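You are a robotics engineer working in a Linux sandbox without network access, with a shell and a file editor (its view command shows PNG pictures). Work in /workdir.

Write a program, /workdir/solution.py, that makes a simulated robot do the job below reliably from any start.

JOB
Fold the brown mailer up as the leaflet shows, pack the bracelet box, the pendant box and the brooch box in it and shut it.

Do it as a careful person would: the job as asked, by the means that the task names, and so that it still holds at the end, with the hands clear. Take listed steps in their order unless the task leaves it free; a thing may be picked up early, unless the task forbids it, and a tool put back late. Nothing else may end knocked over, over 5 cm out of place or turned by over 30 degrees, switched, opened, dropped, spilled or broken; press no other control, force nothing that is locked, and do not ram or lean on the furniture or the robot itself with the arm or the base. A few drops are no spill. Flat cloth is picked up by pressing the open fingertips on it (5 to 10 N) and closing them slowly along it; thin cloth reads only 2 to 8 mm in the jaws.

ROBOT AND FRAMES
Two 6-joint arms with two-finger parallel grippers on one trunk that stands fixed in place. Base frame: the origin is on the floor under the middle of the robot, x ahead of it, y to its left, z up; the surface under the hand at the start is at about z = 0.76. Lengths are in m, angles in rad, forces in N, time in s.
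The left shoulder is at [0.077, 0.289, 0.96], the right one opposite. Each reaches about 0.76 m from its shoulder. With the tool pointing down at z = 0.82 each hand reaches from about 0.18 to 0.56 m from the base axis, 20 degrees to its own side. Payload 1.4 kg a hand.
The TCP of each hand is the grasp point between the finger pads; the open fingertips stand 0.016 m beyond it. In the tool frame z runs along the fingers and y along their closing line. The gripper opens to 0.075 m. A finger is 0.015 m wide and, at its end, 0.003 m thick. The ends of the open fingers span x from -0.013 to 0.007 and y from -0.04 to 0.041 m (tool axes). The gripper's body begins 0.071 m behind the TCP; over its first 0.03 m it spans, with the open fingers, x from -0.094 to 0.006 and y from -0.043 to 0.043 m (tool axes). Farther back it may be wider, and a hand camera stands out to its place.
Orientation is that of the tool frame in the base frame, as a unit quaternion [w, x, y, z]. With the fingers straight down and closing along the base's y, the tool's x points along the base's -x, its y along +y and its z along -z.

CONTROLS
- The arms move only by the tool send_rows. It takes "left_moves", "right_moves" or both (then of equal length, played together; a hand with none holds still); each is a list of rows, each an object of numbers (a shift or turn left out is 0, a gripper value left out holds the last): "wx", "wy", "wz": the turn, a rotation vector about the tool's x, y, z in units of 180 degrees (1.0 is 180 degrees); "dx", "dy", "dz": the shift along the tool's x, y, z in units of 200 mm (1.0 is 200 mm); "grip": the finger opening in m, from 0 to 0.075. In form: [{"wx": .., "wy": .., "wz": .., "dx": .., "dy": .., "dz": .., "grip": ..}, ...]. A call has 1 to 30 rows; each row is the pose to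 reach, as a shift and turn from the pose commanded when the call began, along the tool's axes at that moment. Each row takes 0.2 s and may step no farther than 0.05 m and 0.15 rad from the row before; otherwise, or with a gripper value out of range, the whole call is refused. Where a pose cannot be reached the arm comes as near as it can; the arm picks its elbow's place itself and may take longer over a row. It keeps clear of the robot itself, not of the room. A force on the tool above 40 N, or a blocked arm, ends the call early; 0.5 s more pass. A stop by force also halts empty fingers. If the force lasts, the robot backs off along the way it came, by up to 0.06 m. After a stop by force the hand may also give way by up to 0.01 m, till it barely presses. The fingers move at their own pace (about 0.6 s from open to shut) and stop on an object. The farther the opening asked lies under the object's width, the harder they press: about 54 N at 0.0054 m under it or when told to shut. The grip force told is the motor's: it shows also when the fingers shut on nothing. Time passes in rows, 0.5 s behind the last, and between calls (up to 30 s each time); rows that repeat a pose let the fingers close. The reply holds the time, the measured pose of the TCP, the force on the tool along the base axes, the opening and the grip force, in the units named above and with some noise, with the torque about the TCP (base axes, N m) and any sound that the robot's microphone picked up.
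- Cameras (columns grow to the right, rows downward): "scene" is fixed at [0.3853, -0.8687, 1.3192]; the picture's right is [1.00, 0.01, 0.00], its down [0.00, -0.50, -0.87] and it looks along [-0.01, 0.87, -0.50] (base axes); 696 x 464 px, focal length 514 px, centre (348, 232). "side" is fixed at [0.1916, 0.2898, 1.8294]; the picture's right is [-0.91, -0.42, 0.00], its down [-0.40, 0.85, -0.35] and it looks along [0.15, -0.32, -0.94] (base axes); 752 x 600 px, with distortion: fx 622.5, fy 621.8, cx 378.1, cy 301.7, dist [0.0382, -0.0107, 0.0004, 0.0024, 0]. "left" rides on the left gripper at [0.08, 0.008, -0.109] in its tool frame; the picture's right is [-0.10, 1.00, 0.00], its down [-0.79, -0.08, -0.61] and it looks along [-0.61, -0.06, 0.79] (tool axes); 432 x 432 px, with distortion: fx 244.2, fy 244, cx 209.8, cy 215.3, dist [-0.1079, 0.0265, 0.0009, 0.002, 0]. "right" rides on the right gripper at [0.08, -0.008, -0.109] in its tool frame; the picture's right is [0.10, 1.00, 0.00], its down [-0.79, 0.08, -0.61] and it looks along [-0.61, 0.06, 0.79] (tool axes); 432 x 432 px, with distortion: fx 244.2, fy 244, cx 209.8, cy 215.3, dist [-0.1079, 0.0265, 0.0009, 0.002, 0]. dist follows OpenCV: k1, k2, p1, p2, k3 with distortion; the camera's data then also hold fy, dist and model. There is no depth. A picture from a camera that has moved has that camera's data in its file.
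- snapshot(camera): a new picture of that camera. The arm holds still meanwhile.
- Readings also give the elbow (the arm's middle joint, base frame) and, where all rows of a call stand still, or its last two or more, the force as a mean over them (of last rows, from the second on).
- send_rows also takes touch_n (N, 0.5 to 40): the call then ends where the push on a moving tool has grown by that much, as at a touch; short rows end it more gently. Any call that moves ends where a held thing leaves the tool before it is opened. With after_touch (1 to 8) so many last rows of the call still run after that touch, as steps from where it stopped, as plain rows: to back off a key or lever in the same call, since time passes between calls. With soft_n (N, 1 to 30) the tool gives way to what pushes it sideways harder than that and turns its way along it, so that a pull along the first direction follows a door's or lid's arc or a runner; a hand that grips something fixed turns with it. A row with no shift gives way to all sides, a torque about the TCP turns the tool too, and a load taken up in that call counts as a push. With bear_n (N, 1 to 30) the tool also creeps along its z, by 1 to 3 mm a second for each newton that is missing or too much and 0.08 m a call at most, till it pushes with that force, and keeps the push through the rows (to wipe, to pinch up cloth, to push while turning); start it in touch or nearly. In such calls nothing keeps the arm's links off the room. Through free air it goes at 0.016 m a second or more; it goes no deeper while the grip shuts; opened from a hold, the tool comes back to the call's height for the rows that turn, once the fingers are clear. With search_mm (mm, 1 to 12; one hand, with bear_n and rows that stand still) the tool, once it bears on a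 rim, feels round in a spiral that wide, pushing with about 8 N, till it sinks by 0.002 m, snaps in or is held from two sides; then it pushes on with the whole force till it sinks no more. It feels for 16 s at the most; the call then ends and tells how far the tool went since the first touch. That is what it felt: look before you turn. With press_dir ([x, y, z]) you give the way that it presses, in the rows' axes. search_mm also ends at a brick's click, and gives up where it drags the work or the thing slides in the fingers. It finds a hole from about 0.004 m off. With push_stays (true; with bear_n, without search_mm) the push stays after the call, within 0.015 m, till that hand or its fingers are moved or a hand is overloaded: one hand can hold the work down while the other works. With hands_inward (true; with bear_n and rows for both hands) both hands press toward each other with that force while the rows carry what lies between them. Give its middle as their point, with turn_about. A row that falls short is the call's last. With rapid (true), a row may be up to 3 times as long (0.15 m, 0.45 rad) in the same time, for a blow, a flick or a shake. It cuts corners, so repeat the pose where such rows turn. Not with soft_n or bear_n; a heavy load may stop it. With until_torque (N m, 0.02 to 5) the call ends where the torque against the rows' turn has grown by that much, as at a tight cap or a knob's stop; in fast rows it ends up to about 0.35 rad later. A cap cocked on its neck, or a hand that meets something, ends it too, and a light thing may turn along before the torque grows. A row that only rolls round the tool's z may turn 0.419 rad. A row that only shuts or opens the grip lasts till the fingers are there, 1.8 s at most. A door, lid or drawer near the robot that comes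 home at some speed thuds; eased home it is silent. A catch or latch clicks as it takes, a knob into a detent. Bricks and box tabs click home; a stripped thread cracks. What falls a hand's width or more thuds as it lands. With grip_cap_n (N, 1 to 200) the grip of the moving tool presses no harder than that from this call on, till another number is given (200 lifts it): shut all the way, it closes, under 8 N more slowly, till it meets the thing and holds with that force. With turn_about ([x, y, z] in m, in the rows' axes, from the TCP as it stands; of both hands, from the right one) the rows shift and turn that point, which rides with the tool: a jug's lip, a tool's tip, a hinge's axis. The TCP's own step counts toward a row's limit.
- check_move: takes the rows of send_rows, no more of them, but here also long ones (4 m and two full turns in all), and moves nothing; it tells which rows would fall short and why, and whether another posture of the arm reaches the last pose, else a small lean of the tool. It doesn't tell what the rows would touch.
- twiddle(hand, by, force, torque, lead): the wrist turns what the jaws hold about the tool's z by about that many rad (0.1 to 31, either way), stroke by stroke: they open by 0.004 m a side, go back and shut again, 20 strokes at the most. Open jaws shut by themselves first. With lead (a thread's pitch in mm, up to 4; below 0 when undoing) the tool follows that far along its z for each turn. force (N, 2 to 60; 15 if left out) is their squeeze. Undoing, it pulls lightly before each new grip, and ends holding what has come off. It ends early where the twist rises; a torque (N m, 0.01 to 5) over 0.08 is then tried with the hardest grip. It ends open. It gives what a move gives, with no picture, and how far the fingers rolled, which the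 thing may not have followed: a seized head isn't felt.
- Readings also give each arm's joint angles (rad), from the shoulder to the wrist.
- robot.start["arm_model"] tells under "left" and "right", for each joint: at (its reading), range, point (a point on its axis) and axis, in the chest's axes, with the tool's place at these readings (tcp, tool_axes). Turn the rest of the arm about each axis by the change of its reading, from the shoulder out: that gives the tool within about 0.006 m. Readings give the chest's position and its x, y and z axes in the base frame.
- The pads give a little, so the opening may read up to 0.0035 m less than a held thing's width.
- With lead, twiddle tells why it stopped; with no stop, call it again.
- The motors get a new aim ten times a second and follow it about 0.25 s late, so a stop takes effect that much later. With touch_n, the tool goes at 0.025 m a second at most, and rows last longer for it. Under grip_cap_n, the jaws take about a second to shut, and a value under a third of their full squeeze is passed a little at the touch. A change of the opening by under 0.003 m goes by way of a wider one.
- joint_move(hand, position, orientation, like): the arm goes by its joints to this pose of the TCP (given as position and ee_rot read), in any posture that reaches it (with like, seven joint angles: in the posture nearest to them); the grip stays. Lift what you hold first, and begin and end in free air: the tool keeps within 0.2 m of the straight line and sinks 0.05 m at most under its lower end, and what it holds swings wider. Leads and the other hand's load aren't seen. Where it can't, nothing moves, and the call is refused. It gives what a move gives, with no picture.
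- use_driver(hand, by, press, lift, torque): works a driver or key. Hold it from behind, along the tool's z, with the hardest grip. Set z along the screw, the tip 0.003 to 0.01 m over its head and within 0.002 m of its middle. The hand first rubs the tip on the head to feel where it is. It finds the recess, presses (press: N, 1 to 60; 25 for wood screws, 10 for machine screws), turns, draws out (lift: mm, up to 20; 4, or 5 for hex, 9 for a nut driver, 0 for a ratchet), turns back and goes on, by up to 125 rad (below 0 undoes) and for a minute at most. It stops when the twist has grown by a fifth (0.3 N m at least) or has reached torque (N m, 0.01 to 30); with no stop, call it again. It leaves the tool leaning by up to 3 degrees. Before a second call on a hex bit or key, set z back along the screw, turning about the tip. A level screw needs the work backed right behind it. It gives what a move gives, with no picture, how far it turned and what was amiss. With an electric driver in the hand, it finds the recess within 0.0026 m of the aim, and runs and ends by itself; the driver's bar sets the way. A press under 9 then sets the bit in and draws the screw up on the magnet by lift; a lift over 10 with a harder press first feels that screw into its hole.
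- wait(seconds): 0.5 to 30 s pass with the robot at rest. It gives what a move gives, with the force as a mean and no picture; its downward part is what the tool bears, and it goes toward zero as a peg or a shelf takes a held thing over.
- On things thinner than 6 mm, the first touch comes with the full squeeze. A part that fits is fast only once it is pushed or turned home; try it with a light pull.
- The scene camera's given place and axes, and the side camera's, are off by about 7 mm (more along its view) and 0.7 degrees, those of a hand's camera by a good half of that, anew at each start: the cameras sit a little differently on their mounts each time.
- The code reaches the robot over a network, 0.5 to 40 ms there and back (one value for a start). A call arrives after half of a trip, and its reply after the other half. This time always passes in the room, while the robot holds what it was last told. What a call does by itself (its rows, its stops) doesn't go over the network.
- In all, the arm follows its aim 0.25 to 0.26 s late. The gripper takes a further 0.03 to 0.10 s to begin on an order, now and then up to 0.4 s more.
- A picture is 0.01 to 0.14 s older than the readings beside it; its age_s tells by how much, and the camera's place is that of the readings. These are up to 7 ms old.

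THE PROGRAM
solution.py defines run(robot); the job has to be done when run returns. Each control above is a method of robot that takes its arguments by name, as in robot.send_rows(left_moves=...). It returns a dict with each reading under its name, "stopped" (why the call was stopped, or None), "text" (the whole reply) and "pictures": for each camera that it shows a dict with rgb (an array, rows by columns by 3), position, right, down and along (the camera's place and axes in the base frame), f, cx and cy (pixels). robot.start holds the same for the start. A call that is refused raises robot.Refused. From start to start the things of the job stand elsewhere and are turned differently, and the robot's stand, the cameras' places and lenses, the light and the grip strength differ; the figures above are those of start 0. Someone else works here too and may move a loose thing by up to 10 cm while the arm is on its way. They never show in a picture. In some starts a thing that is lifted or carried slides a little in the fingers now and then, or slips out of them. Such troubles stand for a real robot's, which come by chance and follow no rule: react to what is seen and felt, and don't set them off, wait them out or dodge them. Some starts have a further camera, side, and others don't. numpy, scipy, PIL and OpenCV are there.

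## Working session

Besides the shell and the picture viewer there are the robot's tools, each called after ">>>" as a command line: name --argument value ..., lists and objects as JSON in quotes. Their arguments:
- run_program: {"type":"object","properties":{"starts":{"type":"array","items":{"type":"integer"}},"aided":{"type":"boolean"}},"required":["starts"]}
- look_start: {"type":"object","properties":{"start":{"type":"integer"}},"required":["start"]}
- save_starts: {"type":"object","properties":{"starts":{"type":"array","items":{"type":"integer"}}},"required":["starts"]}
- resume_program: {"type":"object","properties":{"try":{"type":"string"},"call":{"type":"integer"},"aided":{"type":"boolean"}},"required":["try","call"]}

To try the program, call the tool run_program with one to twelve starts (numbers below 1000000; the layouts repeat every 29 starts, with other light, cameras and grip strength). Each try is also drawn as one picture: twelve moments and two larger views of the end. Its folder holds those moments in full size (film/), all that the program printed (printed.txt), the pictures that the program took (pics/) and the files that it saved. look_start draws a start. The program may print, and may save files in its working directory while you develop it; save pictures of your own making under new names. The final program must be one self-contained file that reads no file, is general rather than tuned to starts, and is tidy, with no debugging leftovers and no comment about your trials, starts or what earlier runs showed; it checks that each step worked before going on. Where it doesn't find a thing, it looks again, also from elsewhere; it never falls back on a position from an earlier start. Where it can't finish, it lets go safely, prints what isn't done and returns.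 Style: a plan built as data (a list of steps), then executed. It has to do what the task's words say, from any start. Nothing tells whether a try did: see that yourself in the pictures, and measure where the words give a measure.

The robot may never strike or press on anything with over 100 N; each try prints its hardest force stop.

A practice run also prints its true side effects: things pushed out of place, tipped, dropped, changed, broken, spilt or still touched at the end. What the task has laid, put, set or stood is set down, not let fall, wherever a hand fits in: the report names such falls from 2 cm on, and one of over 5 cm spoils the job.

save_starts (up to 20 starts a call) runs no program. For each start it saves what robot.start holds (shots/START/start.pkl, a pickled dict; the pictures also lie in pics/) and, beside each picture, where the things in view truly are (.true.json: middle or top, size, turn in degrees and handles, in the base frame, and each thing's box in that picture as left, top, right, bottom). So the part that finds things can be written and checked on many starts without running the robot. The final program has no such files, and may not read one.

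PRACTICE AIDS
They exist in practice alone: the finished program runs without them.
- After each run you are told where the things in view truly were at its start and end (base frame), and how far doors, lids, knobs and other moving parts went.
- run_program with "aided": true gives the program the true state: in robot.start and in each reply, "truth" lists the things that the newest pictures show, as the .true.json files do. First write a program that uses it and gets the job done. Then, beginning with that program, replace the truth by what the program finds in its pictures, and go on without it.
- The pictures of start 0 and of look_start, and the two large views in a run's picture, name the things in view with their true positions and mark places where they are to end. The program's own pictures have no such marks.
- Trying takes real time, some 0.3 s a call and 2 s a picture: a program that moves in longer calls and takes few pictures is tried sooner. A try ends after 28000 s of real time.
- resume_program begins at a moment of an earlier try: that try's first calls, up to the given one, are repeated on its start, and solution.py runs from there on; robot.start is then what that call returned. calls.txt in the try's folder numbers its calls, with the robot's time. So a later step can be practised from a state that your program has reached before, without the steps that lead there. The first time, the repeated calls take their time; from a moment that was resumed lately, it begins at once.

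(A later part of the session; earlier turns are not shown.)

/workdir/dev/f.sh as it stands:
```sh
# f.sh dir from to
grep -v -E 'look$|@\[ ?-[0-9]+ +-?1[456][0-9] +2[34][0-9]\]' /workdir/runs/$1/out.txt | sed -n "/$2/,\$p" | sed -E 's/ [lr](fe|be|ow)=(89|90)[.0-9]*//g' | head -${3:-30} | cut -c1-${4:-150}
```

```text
truly, parts that move: brown mailer front wall turns from 90 (shut) to 0 (open) degrees: 0 at the start, 0 to 157.3 on the way, 86.9 at the end; brown mailer right front ear turns from 90 (shut) to 0 (open) degrees: -0 at the start, -65.4 to 154.5 on the way, 89.6 at the end; brown mailer right inner wall turns from 90 (shut) to 0 (open) degrees: 0 at the start, -1.2 to 108.9 on the way, 86.8 at the end; brown mailer right outer wall turns from 90 (shut) to 0 (open) degrees: 0 at the start, -0.1 to 90.3 on the way, 89.6 at the end; brown mailer right wall top turns from 90 (shut) to 0 (open) degrees: 0 at the start, 0 to 100 on the way, 92.6 at the end; brown mailer left front ear turns from 90 (shut) to 0 (open) degrees: -0 at the start, -60.6 to 156.7 on the way, 89.6 at the end; brown mailer right back ear turns from 90 (shut) to 0 (open) degrees: 0 at the start, -73.7 to 152.2 on the way, 89.6 at the end; brown mailer left outer wall turns from 90 (shut) to 0 (open) degrees: 0 at the start, -0.1 to 90.3 on the way, 89.6 at the end

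start 299: the program ran to its end; ended at 1102 s after 570 calls; force stops 0; side effects: none; picture: runs/080_start299/film.png
truly, at the start (base frame, m): brown mailer middle [0.294, 0.19, 0.761], turned -86.0 degrees; bracelet box middle [0.321, -0.153, 0.769], turned -149.0 degrees; brown mailer inside top [0.298, 0.19, 0.763], turned -86.0 degrees; pendant box middle [0.542, -0.093, 0.769], turned 111.0 degrees; brooch box middle [0.537, 0.009, 0.769], turned -27.0 degrees; brown mailer right inner wall middle [0.31, -0.031, 0.761], turned to 0.0 degrees (shut 90.0, open 0.0); brown mailer right wall top middle [0.308, 0.007, 0.761], turned to 0.0 degrees (shut 90.0, open 0.0); brown mailer right outer wall middle [0.305, 0.046, 0.761], turned to 0.0 degrees (shut 90.0, open 0.0); brown mailer back wall middle [0.396, 0.197, 0.761], turned to -0.0 degrees (shut 90.0, open 0.0); brown mailer front wall middle [0.193, 0.182, 0.761], turned to 0.0 degrees (shut 90.0, open 0.0); brown mailer right front ear middle [0.204, 0.048, 0.761], turned to -0.0 degrees (shut 90.0, open 0.0); brown mailer right back ear middle [0.405, 0.062, 0.761], turned to 0.0 degrees (shut 90.0, open 0.0); brown mailer left outer wall middle [0.284, 0.333, 0.761], turned to 0.0 degrees (shut 90.0, open 0.0); brown mailer left back ear middle [0.385, 0.332, 0.761], turned to 0.0 degrees (shut 90.0, open 0.0); brown mailer lid middle [0.496, 0.204, 0.761], turned to -0.0 degrees (shut 90.0, open 0.0); brown mailer left front ear middle [0.184, 0.317, 0.761], turned to -0.0 degrees (shut 90.0, open 0.0)
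truly, at the end (base frame, m): brown mailer middle [0.424, 0.13, 0.761], turned -89.0 degrees; bracelet box middle [0.467, 0.128, 0.772], turned -89.0 degrees; pendant box middle [0.404, 0.16, 0.772], turned -88.0 degrees; brooch box middle [0.402, 0.084, 0.772], turned 1.0 degrees; brown mailer left wall top middle [0.422, 0.235, 0.833], turned to 90.0 degrees (shut 90.0, open 0.0); brown mailer right wall top middle [0.426, 0.024, 0.832], turned to 92.1 degrees (shut 90.0, open 0.0); brown mailer left front ear middle [0.384, 0.234, 0.797], turned to 89.6 degrees (shut 90.0, open 0.0); brown mailer left lid wing middle [0.423, 0.224, 0.804], turned to 96.6 degrees (shut 90.0, open 0.0); brown mailer left outer wall middle [0.422, 0.238, 0.797], turned to 89.6 degrees (shut 90.0, open 0.0); brown mailer left inner wall middle [0.422, 0.231, 0.797], turned to 89.4 degrees (shut 90.0, open 0.0); brown mailer right front ear middle [0.387, 0.024, 0.797], turned to 89.6 degrees (shut 90.0, open 0.0); brown mailer right lid wing middle [0.426, 0.035, 0.803], turned to 95.7 degrees (shut 90.0, open 0.0); brown mailer right outer wall middle [0.426, 0.021, 0.797], turned to 89.6 degrees (shut 90.0, open 0.0); brown mailer right inner wall middle [0.426, 0.028, 0.797], turned to 87.3 degrees (shut 90.0, open 0.0); brown mailer left back ear middle [0.458, 0.235, 0.795], turned to 89.6 degrees (shut 90.0, open 0.0); brown mailer lid middle [0.424, 0.13, 0.83], turned to 91.0 degrees (shut 90.0, open 0.0)
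truly, parts that move: brown mailer right inner wall turns from 90 (shut) to 0 (open) degrees: 0 at the start, -1.5 to 104.7 on the way, 87.3 at the end; brown mailer right wall top turns from 90 (shut) to 0 (open) degrees: 0 at the start, 0 to 99.6 on the way, 92.1 at the end; brown mailer right outer wall turns from 90 (shut) to 0 (open) degrees: 0 at the start, -0.1 to 90.4 on the way, 89.6 at the end; brown mailer back wall turns from 90 (shut) to 0 (open) degrees: -0 at the start, -0 to 160.7 on the way, 91.1 at the end; brown mailer front wall turns from 90 (shut) to 0 (open) degrees: 0 at the start, 0 to 157.7 on the way, 86.8 at the end; brown mailer right front ear turns from 90 (shut) to 0 (open) degrees: -0 at the start, -66.7 to 155.9 on the way, 89.6 at the end; brown mailer right back ear turns from 90 (shut) to 0 (open) degrees: 0 at the start, -76.4 to 159.4 on the way, 89.6 at the end; brown mailer left outer wall turns from 90 (shut) to 0 (open) degrees: 0 at the start, -0.1 to 90.4 on the way, 89.6 at the end

start 300: the program ran to its end; ended at 1058 s after 539 calls; force stops 0; side effects: none; picture: runs/080_start300/film.png
truly, at the start (base frame, m): brown mailer middle [0.388, 0.163, 0.761], turned -64.0 degrees; bracelet box middle [0.306, -0.15, 0.769], turned 144.0 degrees; brown mailer inside top [0.392, 0.165, 0.763], turned -64.0 degrees; pendant box middle [0.476, -0.173, 0.769], turned -97.0 degrees; brooch box middle [0.612, -0.091, 0.769], turned 83.0 degrees; brown mailer front wall middle [0.296, 0.119, 0.761], turned to 0.0 degrees (shut 90.0, open 0.0); brown mailer right front ear middle [0.355, -0.002, 0.761], turned to -0.0 degrees (shut 90.0, open 0.0); brown mailer left front ear middle [0.239,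 0.241, 0.761], turned to -0.0 degrees (shut 90.0, open 0.0); brown mailer left outer wall middle [0.326, 0.293, 0.761], turned to 0.0 degrees (shut 90.0, open 0.0); brown mailer right inner wall middle [0.484, -0.036, 0.761], turned to 0.0 degrees (shut 90.0, open 0.0); brown mailer right wall top middle [0.467, -0.002, 0.761], turned to 0.0 degrees (shut 90.0, open 0.0); brown mailer left wall top middle [0.309, 0.328, 0.761], turned to 0.0 degrees (shut 90.0, open 0.0); brown mailer right outer wall middle [0.45, 0.033, 0.761], turned to 0.0 degrees (shut 90.0, open 0.0); brown mailer back wall middle [0.48, 0.207, 0.761], turned to -0.0 degrees (shut 90.0, open 0.0); brown mailer left inner wall middle [0.292, 0.363, 0.761], turned to 0.0 degrees (shut 90.0, open 0.0); brown mailer left back ear middle [0.421, 0.329, 0.761], turned to 0.0 degrees (shut 90.0, open 0.0)
truly, at the end (base frame, m): brown mailer middle [0.428, 0.13, 0.761], turned -89.0 degrees; bracelet box middle [0.463, 0.127, 0.772], turned 88.0 degrees; brown mailer inside top [0.432, 0.13, 0.763], turned -89.0 degrees; pendant box middle [0.405, 0.16, 0.772], turned -90.0 degrees; brooch box middle [0.412, 0.084, 0.772], turned -179.0 degrees; brown mailer left wall top middle [0.426, 0.235, 0.833], turned to 89.6 degrees (shut 90.0, open 0.0); brown mailer right wall top middle [0.429, 0.025, 0.832], turned to 92.9 degrees (shut 90.0, open 0.0); brown mailer left front ear middle [0.387, 0.235, 0.798], turned to 89.6 degrees (shut 90.0, open 0.0); brown mailer left lid wing middle [0.426, 0.224, 0.804], turned to 96.4 degrees (shut 90.0, open 0.0); brown mailer left outer wall middle [0.426, 0.239, 0.797], turned to 89.6 degrees (shut 90.0, open 0.0); brown mailer right front ear middle [0.391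, 0.024, 0.798], turned to 89.6 degrees (shut 90.0, open 0.0); brown mailer left inner wall middle [0.426, 0.231, 0.798], turned to 89.9 degrees (shut 90.0, open 0.0); brown mailer right lid wing middle [0.429, 0.037, 0.804], turned to 97.4 degrees (shut 90.0, open 0.0); brown mailer right outer wall middle [0.429, 0.022, 0.797], turned to 89.6 degrees (shut 90.0, open 0.0); brown mailer right inner wall middle [0.429, 0.029, 0.797], turned to 86.5 degrees (shut 90.0, open 0.0); brown mailer left back ear middle [0.461, 0.236, 0.795], turned to 89.6 degrees (shut 90.0, open 0.0)
truly, parts that move: brown mailer front wall turns from 90 (shut) to 0 (open) degrees: 0 at the start, 0 to 157.1 on the way, 86 at the end; brown mailer right front ear turns from 90 (shut) to 0 (open) degrees: -0 at the start, -64.9 to 153.1 on the way, 89.6 at the end; brown mailer left front ear turns from 90 (shut) to 0 (open) degrees: -0 at the start, -59.3 to 153.4 on the way, 89.6 at the end; brown mailer left outer wall turns from 90 (shut) to 0 (open) degrees: 0 at the start, -0.1 to 90.4 on the way, 89.6 at the end; brown mailer right inner wall turns from 90 (shut) to 0 (open) degrees: 0 at the start, -1.5 to 109.3 on the way, 86.5 at the end; brown mailer right wall top turns from 90 (shut) to 0 (open) degrees: 0 at the start, 0 to 100 on the way, 92.9 at the end; brown mailer left wall top turns from 90 (shut) to 0 (open) degrees: 0 at the start, 0 to 98.7 on the way, 89.6 at the end; brown mailer right outer wall turns from 90 (shut) to 0 (open) degrees: 0 at the start, -0.1 to 90.3 on the way, 89.6 at the end

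start 301: the program ran to its end; ended at 907 s after 482 calls; force stops 1, the hardest at 40 N; side effects: none; picture: runs/080_start301/film.png
truly, at the start (base frame, m): brown mailer middle [0.388, 0.13, 0.761], turned -93.0 degrees; bracelet box middle [0.313, -0.217, 0.769], turned -14.0 degrees; brown mailer inside top [0.392, 0.13, 0.763], turned -93.0 degrees; pendant box middle [0.56, -0.208, 0.769], turned 164.0 degrees; brooch box middle [0.514, -0.111, 0.769], turned 17.0 degrees; brown mailer front wall middle [0.287, 0.135, 0.761], turned to 0.0 degrees (shut 90.0, open 0.0); brown mailer right front ear middle [0.281, 0.0, 0.761], turned to -0.0 degrees (shut 90.0, open 0.0); brown mailer right outer wall middle [0.381, -0.014, 0.761], turned to 0.0 degrees (shut 90.0, open 0.0); brown mailer left front ear middle [0.294, 0.27, 0.761], turned to -0.0 degrees (shut 90.0, open 0.0); brown mailer left outer wall middle [0.395, 0.274, 0.761], turned to 0.0 degrees (shut 90.0, open 0.0); earbud case lid middle [0.385, -0.629, 0.788], turned to -0.0 degrees (shut 0.0, open 105.0); brown mailer back wall middle [0.49, 0.125, 0.761], turned to -0.0 degrees (shut 90.0, open 0.0); phone middle [0.368, -0.623, 0.765], turned -144.0 degrees; brown mailer right wall top middle [0.38, -0.052, 0.761], turned to 0.0 degrees (shut 90.0, open 0.0); earbud case middle [0.385, -0.63, 0.776], turned -105.0 degrees; brown mailer left wall top middle [0.397, 0.313, 0.761], turned to 0.0 degrees (shut 90.0, open 0.0)
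truly, at the end (base frame, m): brown mailer middle [0.423, 0.131, 0.761], turned -92.0 degrees; bracelet box middle [0.313, -0.217, 0.769], turned -14.0 degrees; brown mailer inside top [0.427, 0.131, 0.763], turned -92.0 degrees; pendant box middle [0.56, -0.208, 0.769], turned 164.0 degrees; brooch box middle [0.457, -0.266, 0.769], turned 140.0 degrees; brown mailer left lid wing middle [0.507, 0.252, 0.898], turned to 5.1 degrees (shut 90.0, open 0.0); brown mailer right lid wing middle [0.499, 0.005, 0.897], turned to 0.1 degrees (shut 90.0, open 0.0); brown mailer left wall top middle [0.427, 0.237, 0.832], turned to 93.0 degrees (shut 90.0, open 0.0); brown mailer tuck flap middle [0.519, 0.128, 0.992], turned to 0.0 degrees (shut 90.0, open 0.0); brown mailer left front ear middle [0.39, 0.238, 0.797], turned to 89.6 degrees (shut 90.0, open 0.0); brown mailer left outer wall middle [0.427, 0.24, 0.797], turned to 89.6 degrees (shut 90.0, open 0.0); brown mailer right front ear middle [0.382, 0.027, 0.797], turned to 87.3 degrees (shut 90.0, open 0.0); brown mailer left inner wall middle [0.427, 0.233, 0.797], turned to 86.4 degrees (shut 90.0, open 0.0); brown mailer lid middle [0.504, 0.128, 0.897], turned to -5.7 degrees (shut 90.0, open 0.0); brown mailer left back ear middle [0.466, 0.235, 0.797], turned to 89.6 degrees (shut 90.0, open 0.0); brown mailer right back ear middle [0.458, 0.025, 0.797], turned to 88.9 degrees (shut 90.0, open 0.0)
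truly, parts that move: brown mailer front wall turns from 90 (shut) to 0 (open) degrees: 0 at the start, 0 to 156.2 on the way, 87.9 at the end; brown mailer right front ear turns from 90 (shut) to 0 (open) degrees: -0 at the start, -62 to 153.1 on the way, 87.3 at the end; brown mailer right outer wall turns from 90 (shut) to 0 (open) degrees: 0 at the start, -0.1 to 0.8 on the way, 0.3 at the end; brown mailer left front ear turns from 90 (shut) to 0 (open) degrees: -0 at the start, -56.1 to 150.8 on the way, 89.6 at the end; brown mailer left outer wall turns from 90 (shut) to 0 (open) degrees: 0 at the start, -0.1 to 90.3 on the way, 89.6 at the end; earbud case lid turns from 0 (shut) to 105 (open) degrees: -0 at the start, -0 to -0 on the way, -0 at the end; brown mailer back wall turns from 90 (shut) to 0 (open) degrees: -0 at the start, -0 to 160.8 on the way, 86.6 at the end; brown mailer right wall top turns from 90 (shut) to 0 (open) degrees: 0 at the start, -0.3 to 1.1 on the way, -0 at the end

start 302: the program ran to its end; ended at 1076 s after 551 calls; force stops 0; side effects: none; picture: runs/080_start302/film.png
truly, at the start (base frame, m): brown mailer middle [0.434, 0.144, 0.761], turned -91.0 degrees; bracelet box middle [0.386, -0.273, 0.769], turned -25.0 degrees; brown mailer inside top [0.438, 0.144, 0.763], turned -91.0 degrees; pendant box middle [0.545, -0.133, 0.769], turned -148.0 degrees; brooch box middle [0.679, -0.099, 0.769], turned 42.0 degrees; brown mailer front wall middle [0.332, 0.145, 0.761], turned to 0.0 degrees (shut 90.0, open 0.0); brown mailer right inner wall middle [0.431, -0.078, 0.761], turned to 0.0 degrees (shut 90.0, open 0.0); brown mailer right front ear middle [0.331, 0.01, 0.761], turned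 to -0.0 degrees (shut 90.0, open 0.0); brown mailer right wall top middle [0.432, -0.039, 0.761], turned to 0.0 degrees (shut 90.0, open 0.0); brown mailer left front ear middle [0.335, 0.28, 0.761], turned to -0.0 degrees (shut 90.0, open 0.0); brown mailer right outer wall middle [0.432, 0.0, 0.761], turned to 0.0 degrees (shut 90.0, open 0.0); brown mailer left outer wall middle [0.435, 0.288, 0.761], turned to 0.0 degrees (shut 90.0, open 0.0); brown mailer left wall top middle [0.436, 0.326, 0.761], turned to 0.0 degrees (shut 90.0, open 0.0); brown mailer back wall middle [0.536, 0.142, 0.761], turned to -0.0 degrees (shut 90.0, open 0.0); brown mailer right back ear middle [0.533, 0.007, 0.761], turned to 0.0 degrees (shut 90.0, open 0.0); brown mailer left inner wall middle [0.436, 0.365, 0.761], turned to 0.0 degrees (shut 90.0, open 0.0)
truly, at the end (base frame, m): brown mailer middle [0.414, 0.137, 0.761], turned -88.0 degrees; bracelet box middle [0.458, 0.136, 0.772], turned 92.0 degrees; brown mailer inside top [0.418, 0.137, 0.763], turned -88.0 degrees; pendant box middle [0.388, 0.169, 0.772], turned -87.0 degrees; brooch box middle [0.391, 0.093, 0.772], turned 91.0 degrees; brown mailer left wall top middle [0.41, 0.242, 0.833], turned to 86.7 degrees (shut 90.0, open 0.0); brown mailer right wall top middle [0.418, 0.032, 0.833], turned to 89.5 degrees (shut 90.0, open 0.0); brown mailer left front ear middle [0.371, 0.24, 0.798], turned to 89.6 degrees (shut 90.0, open 0.0); brown mailer left lid wing middle [0.411, 0.231, 0.803], turned to 94.8 degrees (shut 90.0, open 0.0); brown mailer left outer wall middle [0.41, 0.245, 0.797], turned to 89.6 degrees (shut 90.0, open 0.0); brown mailer right front ear middle [0.379, 0.03, 0.798], turned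 to 89.6 degrees (shut 90.0, open 0.0); brown mailer left inner wall middle [0.41, 0.238, 0.798], turned to 92.7 degrees (shut 90.0, open 0.0); brown mailer right lid wing middle [0.418, 0.043, 0.804], turned to 96.8 degrees (shut 90.0, open 0.0); brown mailer right outer wall middle [0.418, 0.028, 0.797], turned to 89.6 degrees (shut 90.0, open 0.0); brown mailer right inner wall middle [0.418, 0.035, 0.798], turned to 89.9 degrees (shut 90.0, open 0.0); brown mailer lid middle [0.414, 0.137, 0.83], turned to 91.0 degrees (shut 90.0, open 0.0)
truly, parts that move: brown mailer front wall turns from 90 (shut) to 0 (open) degrees: 0 at the start, 0 to 156.1 on the way, 85.3 at the end; brown mailer right inner wall turns from 90 (shut) to 0 (open) degrees: 0 at the start, -1.5 to 109.3 on the way, 89.9 at the end; brown mailer right front ear turns from 90 (shut) to 0 (open) degrees: -0 at the start, -61.9 to 156.3 on the way, 89.6 at the end; brown mailer right wall top turns from 90 (shut) to 0 (open) degrees: 0 at the start, 0 to 99.3 on the way, 89.5 at the end; brown mailer left front ear turns from 90 (shut) to 0 (open) degrees: -0 at the start, -56.9 to 157.2 on the way, 89.6 at the end; brown mailer right outer wall turns from 90 (shut) to 0 (open) degrees: 0 at the start, 0 to 90.3 on the way, 89.6 at the end; brown mailer left outer wall turns from 90 (shut) to 0 (open) degrees: 0 at the start, -0.1 to 90.4 on the way, 89.6 at the end; brown mailer left wall top turns from 90 (shut) to 0 (open) degrees: 0 at the start, -0.2 to 100.2 on the way, 86.7 at the end

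start 306: the program ran to its end; ended at 1147 s after 585 calls; force stops 1, the hardest at 40 N; side effects: none; picture: runs/080_start306/film.png
truly, at the start (base frame, m): brown mailer middle [0.403, 0.167, 0.761], turned -87.0 degrees; bracelet box middle [0.458, -0.196, 0.769], turned 158.0 degrees; brown mailer inside top [0.407, 0.167, 0.763], turned -87.0 degrees; pendant box middle [0.615, -0.215, 0.769], turned 154.0 degrees; brooch box middle [0.654, -0.07, 0.769], turned -132.0 degrees; brown mailer front wall middle [0.301, 0.161, 0.761], turned to 0.0 degrees (shut 90.0, open 0.0); brown mailer right front ear middle [0.31, 0.027, 0.761], turned to -0.0 degrees (shut 90.0, open 0.0); brown mailer right outer wall middle [0.411, 0.023, 0.761], turned to 0.0 degrees (shut 90.0, open 0.0); brown mailer left front ear middle [0.295, 0.296, 0.761], turned to -0.0 degrees (shut 90.0, open 0.0); brown mailer right wall top middle [0.413, -0.016, 0.761], turned to 0.0 degrees (shut 90.0, open 0.0); brown mailer back wall middle [0.505, 0.173, 0.761], turned to -0.0 degrees (shut 90.0, open 0.0); brown mailer left outer wall middle [0.395, 0.311, 0.761], turned to 0.0 degrees (shut 90.0, open 0.0); brown mailer right inner wall middle [0.415, -0.054, 0.761], turned to 0.0 degrees (shut 90.0, open 0.0); brown mailer right back ear middle [0.511, 0.038, 0.761], turned to 0.0 degrees (shut 90.0, open 0.0); brown mailer left wall top middle [0.393, 0.35, 0.761], turned to 0.0 degrees (shut 90.0, open 0.0); earbud case lid middle [0.485, -0.579, 0.788], turned to -0.0 degrees (shut 0.0, open 105.0)
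truly, at the end (base frame, m): brown mailer middle [0.437, 0.127, 0.761], turned -86.0 degrees; bracelet box middle [0.477, 0.124, 0.772], turned -84.0 degrees; brown mailer inside top [0.441, 0.127, 0.763], turned -86.0 degrees; pendant box middle [0.409, 0.152, 0.772], turned -85.0 degrees; brooch box middle [0.418, 0.065, 0.772], turned 4.0 degrees; brown mailer left wall top middle [0.43, 0.232, 0.833], turned to 88.3 degrees (shut 90.0, open 0.0); brown mailer right wall top middle [0.444, 0.022, 0.832], turned to 92.1 degrees (shut 90.0, open 0.0); brown mailer left front ear middle [0.392, 0.23, 0.797], turned to 89.6 degrees (shut 90.0, open 0.0); brown mailer left lid wing middle [0.431, 0.221, 0.804], turned to 96.2 degrees (shut 90.0, open 0.0); brown mailer right front ear middle [0.405, 0.02, 0.797], turned to 89.6 degrees (shut 90.0, open 0.0); brown mailer left outer wall middle [0.43, 0.235, 0.797], turned to 89.6 degrees (shut 90.0, open 0.0); brown mailer left inner wall middle [0.43, 0.228, 0.798], turned to 91.1 degrees (shut 90.0, open 0.0); brown mailer right lid wing middle [0.443, 0.034, 0.804], turned to 96.7 degrees (shut 90.0, open 0.0); brown mailer right outer wall middle [0.444, 0.019, 0.797], turned to 89.6 degrees (shut 90.0, open 0.0); brown mailer right inner wall middle [0.444, 0.026, 0.797], turned to 87.3 degrees (shut 90.0, open 0.0); brown mailer left back ear middle [0.466, 0.234, 0.795], turned to 89.6 degrees (shut 90.0, open 0.0)
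truly, parts that move: brown mailer front wall turns from 90 (shut) to 0 (open) degrees: 0 at the start, 0 to 156.5 on the way, 86.5 at the end; brown mailer right front ear turns from 90 (shut) to 0 (open) degrees: -0 at the start, -62.8 to 153.9 on the way, 89.6 at the end; brown mailer right outer wall turns from 90 (shut) to 0 (open) degrees: 0 at the start, 0 to 90.4 on the way, 89.6 at the end; brown mailer left front ear turns from 90 (shut) to 0 (open) degrees: -0 at the start, -57.1 to 155.2 on the way, 89.6 at the end; brown mailer right wall top turns from 90 (shut) to 0 (open) degrees: 0 at the start, 0 to 98.4 on the way, 92.1 at the end; brown mailer back wall turns from 90 (shut) to 0 (open) degrees: -0 at the start, -0 to 160.8 on the way, 91.1 at the end; brown mailer left outer wall turns from 90 (shut) to 0 (open) degrees: 0 at the start, -0.1 to 90.4 on the way, 89.6 at the end; brown mailer right inner wall turns from 90 (shut) to 0 (open) degrees: 0 at the start, -1.3 to 101.5 on the way, 87.3 at the end

start 308: the program ran to its end; ended at 1074 s after 551 calls; force stops 0; side effects: none; picture: runs/080_start308/film.png
truly, at the start (base frame, m): brown mailer middle [0.397, 0.134, 0.761], turned -109.0 degrees; bracelet box middle [0.361, -0.212, 0.769], turned 162.0 degrees; brown mailer inside top [0.401, 0.133, 0.763], turned -109.0 degrees; pendant box middle [0.542, -0.242, 0.769], turned -51.0 degrees; brooch box middle [0.648, -0.141, 0.769], turned -9.0 degrees; brown mailer right front ear middle [0.258, 0.039, 0.761], turned to -0.0 degrees (shut 90.0, open 0.0); brown mailer front wall middle [0.301, 0.167, 0.761], turned to 0.0 degrees (shut 90.0, open 0.0); brown mailer right outer wall middle [0.35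, -0.002, 0.761], turned to 0.0 degrees (shut 90.0, open 0.0); brown mailer right inner wall middle [0.326, -0.075, 0.761], turned to 0.0 degrees (shut 90.0, open 0.0); brown mailer right wall top middle [0.338, -0.039, 0.761], turned to 0.0 degrees (shut 90.0, open 0.0); brown mailer right back ear middle [0.449, -0.026, 0.761], turned to 0.0 degrees (shut 90.0, open 0.0); brown mailer back wall middle [0.494, 0.101, 0.761], turned to -0.0 degrees (shut 90.0, open 0.0); brown mailer left front ear middle [0.345, 0.295, 0.761], turned to -0.0 degrees (shut 90.0, open 0.0); brown mailer right lid wing middle [0.549, -0.048, 0.761], turned to 0.0 degrees (shut 90.0, open 0.0); brown mailer left outer wall middle [0.444, 0.271, 0.761], turned to 0.0 degrees (shut 90.0, open 0.0); glue gun trigger middle [0.551, -0.444, 0.813], turned to -0.0 degrees (shut 0.0, open 20.0)
truly, at the end (base frame, m): brown mailer middle [0.428, 0.129, 0.761], turned -89.0 degrees; bracelet box middle [0.471, 0.126, 0.772], turned -90.0 degrees; brown mailer inside top [0.432, 0.129, 0.763], turned -89.0 degrees; pendant box middle [0.403, 0.163, 0.772], turned 92.0 degrees; brooch box middle [0.405, 0.084, 0.772], turned -180.0 degrees; brown mailer left wall top middle [0.427, 0.235, 0.833], turned to 89.5 degrees (shut 90.0, open 0.0); brown mailer right wall top middle [0.429, 0.024, 0.833], turned to 84.8 degrees (shut 90.0, open 0.0); brown mailer left front ear middle [0.389, 0.234, 0.797], turned to 89.6 degrees (shut 90.0, open 0.0); brown mailer left lid wing middle [0.427, 0.224, 0.804], turned to 96.0 degrees (shut 90.0, open 0.0); brown mailer left outer wall middle [0.427, 0.238, 0.797], turned to 89.6 degrees (shut 90.0, open 0.0); brown mailer left inner wall middle [0.427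, 0.231, 0.798], turned to 90.0 degrees (shut 90.0, open 0.0); brown mailer right front ear middle [0.391, 0.024, 0.797], turned to 89.6 degrees (shut 90.0, open 0.0); brown mailer right lid wing middle [0.429, 0.035, 0.804], turned to 96.2 degrees (shut 90.0, open 0.0); brown mailer right outer wall middle [0.429, 0.021, 0.797], turned to 89.6 degrees (shut 90.0, open 0.0); brown mailer right inner wall middle [0.429, 0.028, 0.798], turned to 94.6 degrees (shut 90.0, open 0.0); brown mailer left back ear middle [0.462, 0.235, 0.795], turned to 89.6 degrees (shut 90.0, open 0.0)
truly, parts that move: brown mailer right front ear turns from 90 (shut) to 0 (open) degrees: -0 at the start, -65.3 to 151.9 on the way, 89.6 at the end; brown mailer front wall turns from 90 (shut) to 0 (open) degrees: 0 at the start, 0 to 157.2 on the way, 87.3 at the end; brown mailer right outer wall turns from 90 (shut) to 0 (open) degrees: 0 at the start, -0.1 to 90.3 on the way, 89.6 at the end; brown mailer right inner wall turns from 90 (shut) to 0 (open) degrees: 0 at the start, -1.1 to 110.3 on the way, 94.6 at the end; brown mailer right wall top turns from 90 (shut) to 0 (open) degrees: 0 at the start, 0 to 98.3 on the way, 84.8 at the end; brown mailer right back ear turns from 90 (shut) to 0 (open) degrees: 0 at the start, -77 to 160.4 on the way, 89.6 at the end; brown mailer back wall turns from 90 (shut) to 0 (open) degrees: -0 at the start, -0 to 160.9 on the way, 91 at the end; brown mailer left front ear turns from 90 (shut) to 0 (open) degrees: -0 at the start, -59.7 to 155.2 on the way, 89.6 at the end

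start 310: the program ran to its end; ended at 1121 s after 589 calls; force stops 0; side effects: none; picture: runs/080_start310/film.png
truly, at the start (base frame, m): brown mailer middle [0.343, 0.186, 0.761], turned -111.0 degrees; bracelet box middle [0.432, -0.206, 0.769], turned 3.0 degrees; brown mailer inside top [0.346, 0.185, 0.763], turned -111.0 degrees; pendant box middle [0.389, -0.08, 0.769], turned -91.0 degrees; brooch box middle [0.292, -0.125, 0.769], turned -120.0 degrees; brown mailer right outer wall middle [0.291, 0.052, 0.761], turned to 0.0 degrees (shut 90.0, open 0.0); brown mailer right inner wall middle [0.264, -0.02, 0.761], turned to 0.0 degrees (shut 90.0, open 0.0); brown mailer front wall middle [0.248, 0.223, 0.761], turned to 0.0 degrees (shut 90.0, open 0.0); brown mailer right front ear middle [0.2, 0.096, 0.761], turned to -0.0 degrees (shut 90.0, open 0.0); brown mailer right wall top middle [0.277, 0.016, 0.761], turned to 0.0 degrees (shut 90.0, open 0.0); brown mailer right back ear middle [0.389, 0.024, 0.761], turned to 0.0 degrees (shut 90.0, open 0.0); brown mailer back wall middle [0.438, 0.15, 0.761], turned to -0.0 degrees (shut 90.0, open 0.0); brown mailer right lid wing middle [0.488, -0.002, 0.761], turned to 0.0 degrees (shut 90.0, open 0.0); brown mailer left outer wall middle [0.394, 0.321, 0.761], turned to 0.0 degrees (shut 90.0, open 0.0); brown mailer left front ear middle [0.297, 0.348, 0.761], turned to -0.0 degrees (shut 90.0, open 0.0); brown mailer lid middle [0.532, 0.114, 0.761], turned to -0.0 degrees (shut 90.0, open 0.0)
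truly, at the end (base frame, m): brown mailer middle [0.421, 0.138, 0.761], turned -87.0 degrees; bracelet box middle [0.465, 0.134, 0.772], turned 93.0 degrees; brown mailer inside top [0.425, 0.138, 0.763], turned -87.0 degrees; pendant box middle [0.397, 0.163, 0.772], turned -84.0 degrees; brooch box middle [0.403, 0.079, 0.772], turned 1.0 degrees; brown mailer left wall top middle [0.416, 0.243, 0.833], turned to 90.3 degrees (shut 90.0, open 0.0); brown mailer right wall top middle [0.427, 0.033, 0.832], turned to 91.2 degrees (shut 90.0, open 0.0); brown mailer left front ear middle [0.377, 0.241, 0.797], turned to 89.6 degrees (shut 90.0, open 0.0); brown mailer left lid wing middle [0.417, 0.232, 0.804], turned to 95.6 degrees (shut 90.0, open 0.0); brown mailer right front ear middle [0.389, 0.031, 0.797], turned to 89.6 degrees (shut 90.0, open 0.0); brown mailer left outer wall middle [0.415, 0.246, 0.797], turned to 89.6 degrees (shut 90.0, open 0.0); brown mailer left inner wall middle [0.416, 0.239, 0.797], turned to 89.1 degrees (shut 90.0, open 0.0); brown mailer right lid wing middle [0.427, 0.044, 0.804], turned to 96.7 degrees (shut 90.0, open 0.0); brown mailer right outer wall middle [0.428, 0.03, 0.797], turned to 89.6 degrees (shut 90.0, open 0.0); brown mailer right inner wall middle [0.427, 0.037, 0.797], turned to 88.3 degrees (shut 90.0, open 0.0); brown mailer left back ear middle [0.451, 0.245, 0.795], turned to 89.6 degrees (shut 90.0, open 0.0)
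truly, parts that move: brown mailer right outer wall turns from 90 (shut) to 0 (open) degrees: 0 at the start, -0.1 to 90.4 on the way, 89.6 at the end; brown mailer right inner wall turns from 90 (shut) to 0 (open) degrees: 0 at the start, -1.5 to 101.1 on the way, 88.3 at the end; brown mailer front wall turns from 90 (shut) to 0 (open) degrees: 0 at the start, 0 to 156.6 on the way, 86.6 at the end; brown mailer right front ear turns from 90 (shut) to 0 (open) degrees: -0 at the start, -63.4 to 156.7 on the way, 89.6 at the end; brown mailer right wall top turns from 90 (shut) to 0 (open) degrees: 0 at the start, 0 to 99.3 on the way, 91.2 at the end; brown mailer right back ear turns from 90 (shut) to 0 (open) degrees: 0 at the start, -73.6 to 157.6 on the way, 89.6 at the end; brown mailer back wall turns from 90 (shut) to 0 (open) degrees: -0 at the start, -0.1 to 159.9 on the way, 91.1 at the end; brown mailer right lid wing turns from 90 (shut) to 0 (open) degrees: 0 at the start, -1.2 to 167.2 on the way, 96.7 at the end

start 314: the program ran to its end; ended at 1074 s after 551 calls; force stops 0; side effects: none; picture: runs/080_start314/film.png
truly, at the start (base frame, m): brown mailer middle [0.396, 0.149, 0.761], turned -69.0 degrees; bracelet box middle [0.24, -0.19, 0.769], turned 79.0 degrees; brown mailer inside top [0.399, 0.151, 0.763], turned -69.0 degrees; pendant box middle [0.34, -0.249, 0.769], turned 52.0 degrees; brooch box middle [0.554, -0.144, 0.769], turned -35.0 degrees; brown mailer front wall middle [0.3, 0.114, 0.761], turned to 0.0 degrees (shut 90.0, open 0.0); brown mailer left front ear middle [0.254, 0.241, 0.761], turned to -0.0 degrees (shut 90.0, open 0.0); brown mailer right front ear middle [0.349, -0.012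, 0.761], turned to -0.0 degrees (shut 90.0, open 0.0); brown mailer left outer wall middle [0.345, 0.284, 0.761], turned to 0.0 degrees (shut 90.0, open 0.0); brown mailer right outer wall middle [0.446, 0.015, 0.761], turned to 0.0 degrees (shut 90.0, open 0.0); brown mailer back wall middle [0.491, 0.185, 0.761], turned to -0.0 degrees (shut 90.0, open 0.0); brown mailer left wall top middle [0.331, 0.321, 0.761], turned to 0.0 degrees (shut 90.0, open 0.0); brown mailer right wall top middle [0.46, -0.022, 0.761], turned to 0.0 degrees (shut 90.0, open 0.0); brown mailer left back ear middle [0.443, 0.311, 0.761], turned to 0.0 degrees (shut 90.0, open 0.0); brown mailer left inner wall middle [0.318, 0.357, 0.761], turned to 0.0 degrees (shut 90.0, open 0.0); brown mailer right back ear middle [0.537, 0.058, 0.761], turned to 0.0 degrees (shut 90.0, open 0.0)
truly, at the end (base frame, m): brown mailer middle [0.418, 0.123, 0.761], turned -88.0 degrees; bracelet box middle [0.46, 0.122, 0.772], turned 92.0 degrees; brooch box middle [0.402, 0.074, 0.772], turned 89.0 degrees; brown mailer left wall top middle [0.415, 0.228, 0.833], turned to 89.0 degrees (shut 90.0, open 0.0); brown mailer right wall top middle [0.421, 0.018, 0.833], turned to 87.9 degrees (shut 90.0, open 0.0); brown mailer left front ear middle [0.376, 0.227, 0.798], turned to 89.6 degrees (shut 90.0, open 0.0); brown mailer left lid wing middle [0.415, 0.217, 0.804], turned to 95.9 degrees (shut 90.0, open 0.0); brown mailer left outer wall middle [0.415, 0.232, 0.797], turned to 89.6 degrees (shut 90.0, open 0.0); brown mailer left inner wall middle [0.415, 0.224, 0.798], turned to 90.4 degrees (shut 90.0, open 0.0); brown mailer right front ear middle [0.382, 0.017, 0.798], turned to 89.6 degrees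 (shut 90.0, open 0.0); brown mailer right lid wing middle [0.421, 0.029, 0.804], turned to 96.2 degrees (shut 90.0, open 0.0); brown mailer right outer wall middle [0.421, 0.015, 0.797], turned to 89.6 degrees (shut 90.0, open 0.0); brown mailer right inner wall middle [0.421, 0.022, 0.798], turned to 91.6 degrees (shut 90.0, open 0.0); brown mailer left back ear middle [0.451, 0.229, 0.795], turned to 89.6 degrees (shut 90.0, open 0.0); brown mailer right back ear middle [0.457, 0.019, 0.795], turned to 89.6 degrees (shut 90.0, open 0.0); brown mailer lid middle [0.418, 0.123, 0.83], turned to 90.8 degrees (shut 90.0, open 0.0)
truly, parts that move: brown mailer front wall turns from 90 (shut) to 0 (open) degrees: 0 at the start, 0 to 157 on the way, 86.4 at the end; brown mailer left front ear turns from 90 (shut) to 0 (open) degrees: -0 at the start, -59.3 to 155.6 on the way, 89.6 at the end; brown mailer right front ear turns from 90 (shut) to 0 (open) degrees: -0 at the start, -64.6 to 153.3 on the way, 89.6 at the end; brown mailer left outer wall turns from 90 (shut) to 0 (open) degrees: 0 at the start, -0.1 to 90.3 on the way, 89.6 at the end; brown mailer right outer wall turns from 90 (shut) to 0 (open) degrees: 0 at the start, -0.1 to 90.3 on the way, 89.6 at the end; brown mailer back wall turns from 90 (shut) to 0 (open) degrees: -0 at the start, -0 to 160 on the way, 91.1 at the end; brown mailer left wall top turns from 90 (shut) to 0 (open) degrees: 0 at the start, 0 to 99.5 on the way, 89 at the end; brown mailer right wall top turns from 90 (shut) to 0 (open) degrees: 0 at the start, 0 to 100.2 on the way, 87.9 at the end

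start 316: the program ran to its end; ended at 1088 s after 549 calls; force stops 1, the hardest at 40 N; side effects: none; picture: runs/080_start316/film.png
truly, at the start (base frame, m): brown mailer middle [0.362, 0.115, 0.761], turned -92.0 degrees; bracelet box middle [0.378, -0.278, 0.769], turned 106.0 degrees; brown mailer inside top [0.366, 0.115, 0.763], turned -92.0 degrees; pendant box middle [0.571, -0.132, 0.769], turned -118.0 degrees; brooch box middle [0.675, -0.184, 0.769], turned -37.0 degrees; brown mailer front wall middle [0.26, 0.118, 0.761], turned to 0.0 degrees (shut 90.0, open 0.0); brown mailer right inner wall middle [0.356, -0.106, 0.761], turned to 0.0 degrees (shut 90.0, open 0.0); brown mailer right wall top middle [0.357, -0.068, 0.761], turned to 0.0 degrees (shut 90.0, open 0.0); brown mailer right outer wall middle [0.358, -0.029, 0.761], turned to 0.0 degrees (shut 90.0, open 0.0); brown mailer right front ear middle [0.258, -0.017, 0.761], turned to -0.0 degrees (shut 90.0, open 0.0); brown mailer back wall middle [0.464, 0.112, 0.761], turned to -0.0 degrees (shut 90.0, open 0.0); brown mailer left front ear middle [0.265, 0.253, 0.761], turned to -0.0 degrees (shut 90.0, open 0.0); brown mailer left outer wall middle [0.366, 0.259, 0.761], turned to 0.0 degrees (shut 90.0, open 0.0); brown mailer right back ear middle [0.459, -0.023, 0.761], turned to 0.0 degrees (shut 90.0, open 0.0); brown mailer left wall top middle [0.367, 0.298, 0.761], turned to 0.0 degrees (shut 90.0, open 0.0); brown mailer left back ear middle [0.466, 0.247, 0.761], turned to 0.0 degrees (shut 90.0, open 0.0)
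truly, at the end (base frame, m): brown mailer middle [0.43, 0.131, 0.761], turned -88.0 degrees; bracelet box middle [0.474, 0.131, 0.772], turned -88.0 degrees; brown mailer inside top [0.434, 0.131, 0.763], turned -88.0 degrees; pendant box middle [0.406, 0.163, 0.772], turned -88.0 degrees; brooch box middle [0.41, 0.086, 0.772], turned 1.0 degrees; brown mailer left wall top middle [0.427, 0.237, 0.833], turned to 87.0 degrees (shut 90.0, open 0.0); brown mailer right wall top middle [0.434, 0.026, 0.833], turned to 85.9 degrees (shut 90.0, open 0.0); brown mailer left front ear middle [0.388, 0.235, 0.797], turned to 89.6 degrees (shut 90.0, open 0.0); brown mailer left lid wing middle [0.428, 0.225, 0.804], turned to 96.1 degrees (shut 90.0, open 0.0); brown mailer left outer wall middle [0.427, 0.24, 0.797], turned to 89.6 degrees (shut 90.0, open 0.0); brown mailer left inner wall middle [0.427, 0.233, 0.798], turned to 92.4 degrees (shut 90.0, open 0.0); brown mailer right front ear middle [0.395, 0.025, 0.797], turned to 89.6 degrees (shut 90.0, open 0.0); brown mailer right lid wing middle [0.434, 0.038, 0.804], turned to 97.2 degrees (shut 90.0, open 0.0); brown mailer right outer wall middle [0.434, 0.023, 0.797], turned to 89.6 degrees (shut 90.0, open 0.0); brown mailer right inner wall middle [0.434, 0.03, 0.798], turned to 93.5 degrees (shut 90.0, open 0.0); brown mailer left back ear middle [0.463, 0.238, 0.795], turned to 89.6 degrees (shut 90.0, open 0.0)
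truly, parts that move: brown mailer front wall turns from 90 (shut) to 0 (open) degrees: 0 at the start, 0 to 156.4 on the way, 86.6 at the end; brown mailer right inner wall turns from 90 (shut) to 0 (open) degrees: 0 at the start, -1.5 to 105.9 on the way, 93.5 at the end; brown mailer right wall top turns from 90 (shut) to 0 (open) degrees: 0 at the start, 0 to 98.7 on the way, 85.9 at the end; brown mailer right outer wall turns from 90 (shut) to 0 (open) degrees: 0 at the start, -0.1 to 90.4 on the way, 89.6 at the end; brown mailer right front ear turns from 90 (shut) to 0 (open) degrees: -0 at the start, -62.7 to 148.8 on the way, 89.6 at the end; brown mailer back wall turns from 90 (shut) to 0 (open) degrees: -0 at the start, -0.1 to 160 on the way, 91 at the end; brown mailer left front ear turns from 90 (shut) to 0 (open) degrees: -0 at the start, -57.2 to 156.3 on the way, 89.6 at the end; brown mailer left outer wall turns from 90 (shut) to 0 (open) degrees: 0 at the start, -0.1 to 90.4 on the way, 89.6 at the end
```

```bash
cd /workdir; cat > dev/t.sh <<'E'
cd /workdir; for d in runs/$1_*; do echo "[${d#*start}] $(grep -E 'Trouble|FAIL|Error|STOP|TRAVEL|thud' $d/out.txt | grep -v 'left the tool' | sed 's/Trouble while trying to //' | cut -c1-130 | tr '\n' ';') rep: $(grep '##' $d/out.txt | cut -d' ' -f3- | sort | uniq -c | awk '$1>1' | tr -s ' ' | tr '\n' ';') $(grep -oE '## (click|lean|push).{6}' $d/out.txt | tr '\n' ' ')"; done
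E
sh dev/t.sh 080; sh dev/f.sh 080_start295 '^found' 48 170
```

```text
[290] FAILED 629 could not shut the lid ['execute']; rep:  4 shut the lid; ## lean the l 
[295] FAILED 283 could not raise the back wall ['execute']; rep:  
[297]  rep:  
[299]  rep:  3 move the boxes out of the way; 
[300]    TEXT 427 heard: thud;455 TRAVEL right att 10 worst 0.03 len 566 n 24 off[-2.3 -1.2 -0.3]; rep:  2 move the boxes out of the way; 
[301] 306 STOP stopped in row 4 (right hand): the force on the tool passed its limit [-1.1, 0.6, 1.8] [-1.8, -1.0, 1.7] fw=88.0 low=89.9;roll the left side in: an arm was stopped: stopped in row 4 (right hand): the force on the tool passed its limit at 40 N (the read;FAILED 482 could not raise the right side ['execute']; rep:  ## click the l ## click the l 
[302] pack the brooch box: the fingers have missed the brooch box.;pack the brooch box: the brooch box is no longer where it was.; rep:  
[306] 348 STOP stopped in row 4 (right hand): the force on the tool passed its limit [0.4, 0.9, 6.6] [0.3, -0.9, 0.9] lwt=69.2 liw=109.7;roll the left side in: an arm was stopped: stopped in row 4 (right hand): the force on the tool passed its limit at 40 N (the read; rep:  2 move the boxes out of the way; ## click the l ## lean the l 
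[308] 435 TRAVEL right att 9 worst 0.10 len 851 n 28 bw=86.6 l=-11.1 off[-1.7 0.9 -0.2]; rep:  
[310]  rep:  
[314]  rep:  
[316] 88 STOP stopped in row 10 (left hand): the force on the tool passed its limit [-0.3, -0.2, 0.0] [1.3, -0.4, 2.8] bw=1.0 off[16.5 1;lift a lid wing: an arm was stopped: stopped in row 10 (left hand): the force on the tool passed its limit at 40 N (the readings a; rep:  
found [377 135.2 -8.7]
66 misses [0.2 0.3 0.3 0.3 0.3 0.3 0.3 0.4 0.4 0.4 0.4 0.4 0.4 0.4 0.5 0.5 0.5 0.5 0.5 0.5 0.6 0.6 0.6 0.7 0.8 0.8 0.8 0.8 1 1.4] scene 1.00 off[-7.7 -0.6 0.2]
place [390.7 128.6 -8.1] error [8 -0.3 -0.1]
left [0 -0.6 -0.3 0.2 -0.5 0.4 0.7 -0.7 -0.5 -0.2 0.9 0.2 -0.2 0.1 0 0.8 0 -0.4 0 1.1 0.1 0.3 -0.7 0]
right [0.3 0.3 -0.5 -1.4 -0.4 1.1 -1 -0.9 0.7 0.5 0 -1.2 0 -0.8 0 -0.8 0 0.4 0 0.3 -0.2 -0.9 -0.4 0]
  plan 0.00 0.00 r r-0 l10 t-172 @[-102 -374  211]
  plan 0.00 0.00 r r-0 l10 t-172 @[  36 -345  211]
  plan 0.00 0.25 r r-0 l20 t-172 @[ 132 -281  197]
spot brac True [0 -1] -1
spot pend True [-2 2] 0
spot broo True [-1 2] 1
== 73 t118 [391 129 -8]
  plan 0.00 0.00 l r-83 l0 t-180 @[-78 163   3] | r r97 l0 t-180 @[ -34 -174    3]
88 dragged bw=1.0 off[0.4 1.8 1.7]
== 93 t158 [372 138 26]
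93 ## lift a lid wing
  plan 0.00 0.33 r r-90 l40 t-160 @[170   0   4] | l r-0 l6 t90 @[216 140   3]
112 nick -2.1 bw=-0.0 llw=1.4 off[2.1 0.4 0.3]
114 pry l tip[215 123 51] F[0 -3 1] lag[-0.7 -5 0.1] llw=36.9 off[2.1 0.5 0.3]
115 creased l tip[215 107 63] F[0 -1 2] lag[-0.6 -3.1 -0.8] llw=56.7 off[2.1 0.5 0.3]
118 off llw=28.1 off[1.3 0.3 0.1]
== 123 t210 [374 139 26] llw=28
123 ## raise the back wall bw=0.9
  plan 0.10 2.18 r r-90 l28 t180 @[-28   0   4] | l r-0 l62 t90 @[211 146  28]
136 grip l tip[210 124 15] F[0 0 0] gap 2.6 lag[-0.7 1.3 0] bw=-0.0 off[1.5 1.2 -0.1]
137 m6 l tip[105 135 129] F[-5 -6 -7] gap 2.6 lag[16.3 2.3 -0.2] bw=64.6 llw=17.8 l=6.2 off[1.5 1 -0.2]
139 m9 l tip[64 139 119] F[-5 -7 -17] gap 2.6 lag[52.1 5 13.7] bw=70.2 llw=4.0 l=35.7 off[1.5 1 -0.3]
145 top l tip[72 144 108] F[-4 4 -10] gap 2.3 lag[75.9 9.1 19.2] bw=56.5 l=60.8 off[1.4 0.8 -0.2]
146 back l tip[92 142 135] F[2 1 5] gap 2.0 lag[25.9 7.8 3.5] fw=2.3 bw=64.2 llw=-7.9 l=34.7 off[1 1.6 0.1] e6 TILT 2
147 off fw=1.3 bw=28.9 llw=9.8 l=30.8 off[-0.1 3 1]
== 154 t273 [373 143 27] bw=29 l=30 llw=10
  plan 0.00 0.00 l r-91 l0 t-180 @[-51 169   3] | r r-91 l0 t-180 @[ -55 -171    3]
171 dragged off[1.8 0.4 0.3]
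== 176 t312 [374 137 24]
176 ## raise the back wall
  plan 0.39 0.56 r r135 l28 t180 @[-28   0   4] | l r-60 l68 t87 @[155 153  98]
185 grip l tip[157 127 96] F[0 0 0] gap 2.3 lag[-1.5 -0.5 -0.2] bw=30.1 l=29.3
186 m6 l tip[102 128 134] F[-4 0 4] gap 2.3 lag[8.5 0.8 -2.4] bw=68.7 llw=15.5 l=0.9 off[-1.3 0.1 0.4] e3 TILT 1
188 m9 l tip[50 129 124] F[-6 -8 -20] gap 2.6 lag[37.6 1.1 10.1] bw=78.6 llw=0.9 l=29.9 off[-1.9 0.4 0.7]
194 top l tip[62 136 109] F[-5 5 -13] gap 2.3 lag[67.1 7.6 12.4] bw=57.9 llw=-2.0 l=64.4 off[-1.5 0.7 2]
195 back l tip[82 130 134] F[1 -1 3] gap 2.0 lag[17.7 2.2 -5.3] bw=66.5 llw=-10.2 l=34.4 off[-0.5 -0.2 1.7] e4 TILT 1
196 off bw=36.2 llw=7.6 l=33.2 off[-0.7 0.2 2]
== 203 t373 [374 138 26] bw=37
  plan 0.00 0.00 l r44 l0 t-180 @[-51 170   3] | r r-1 l0 t-180 @[ -54 -170    3]
220 dragged off[1.2 0.1 1.4]
== 225 t406 [374 137 25]
225 ## raise the back wall off[-1.1 -0.9 0]
  plan 0.01 0.86 r r135 l28 t-160 @[-38   0   4] | l r-74 l47 t77 @[138 158 102]
```

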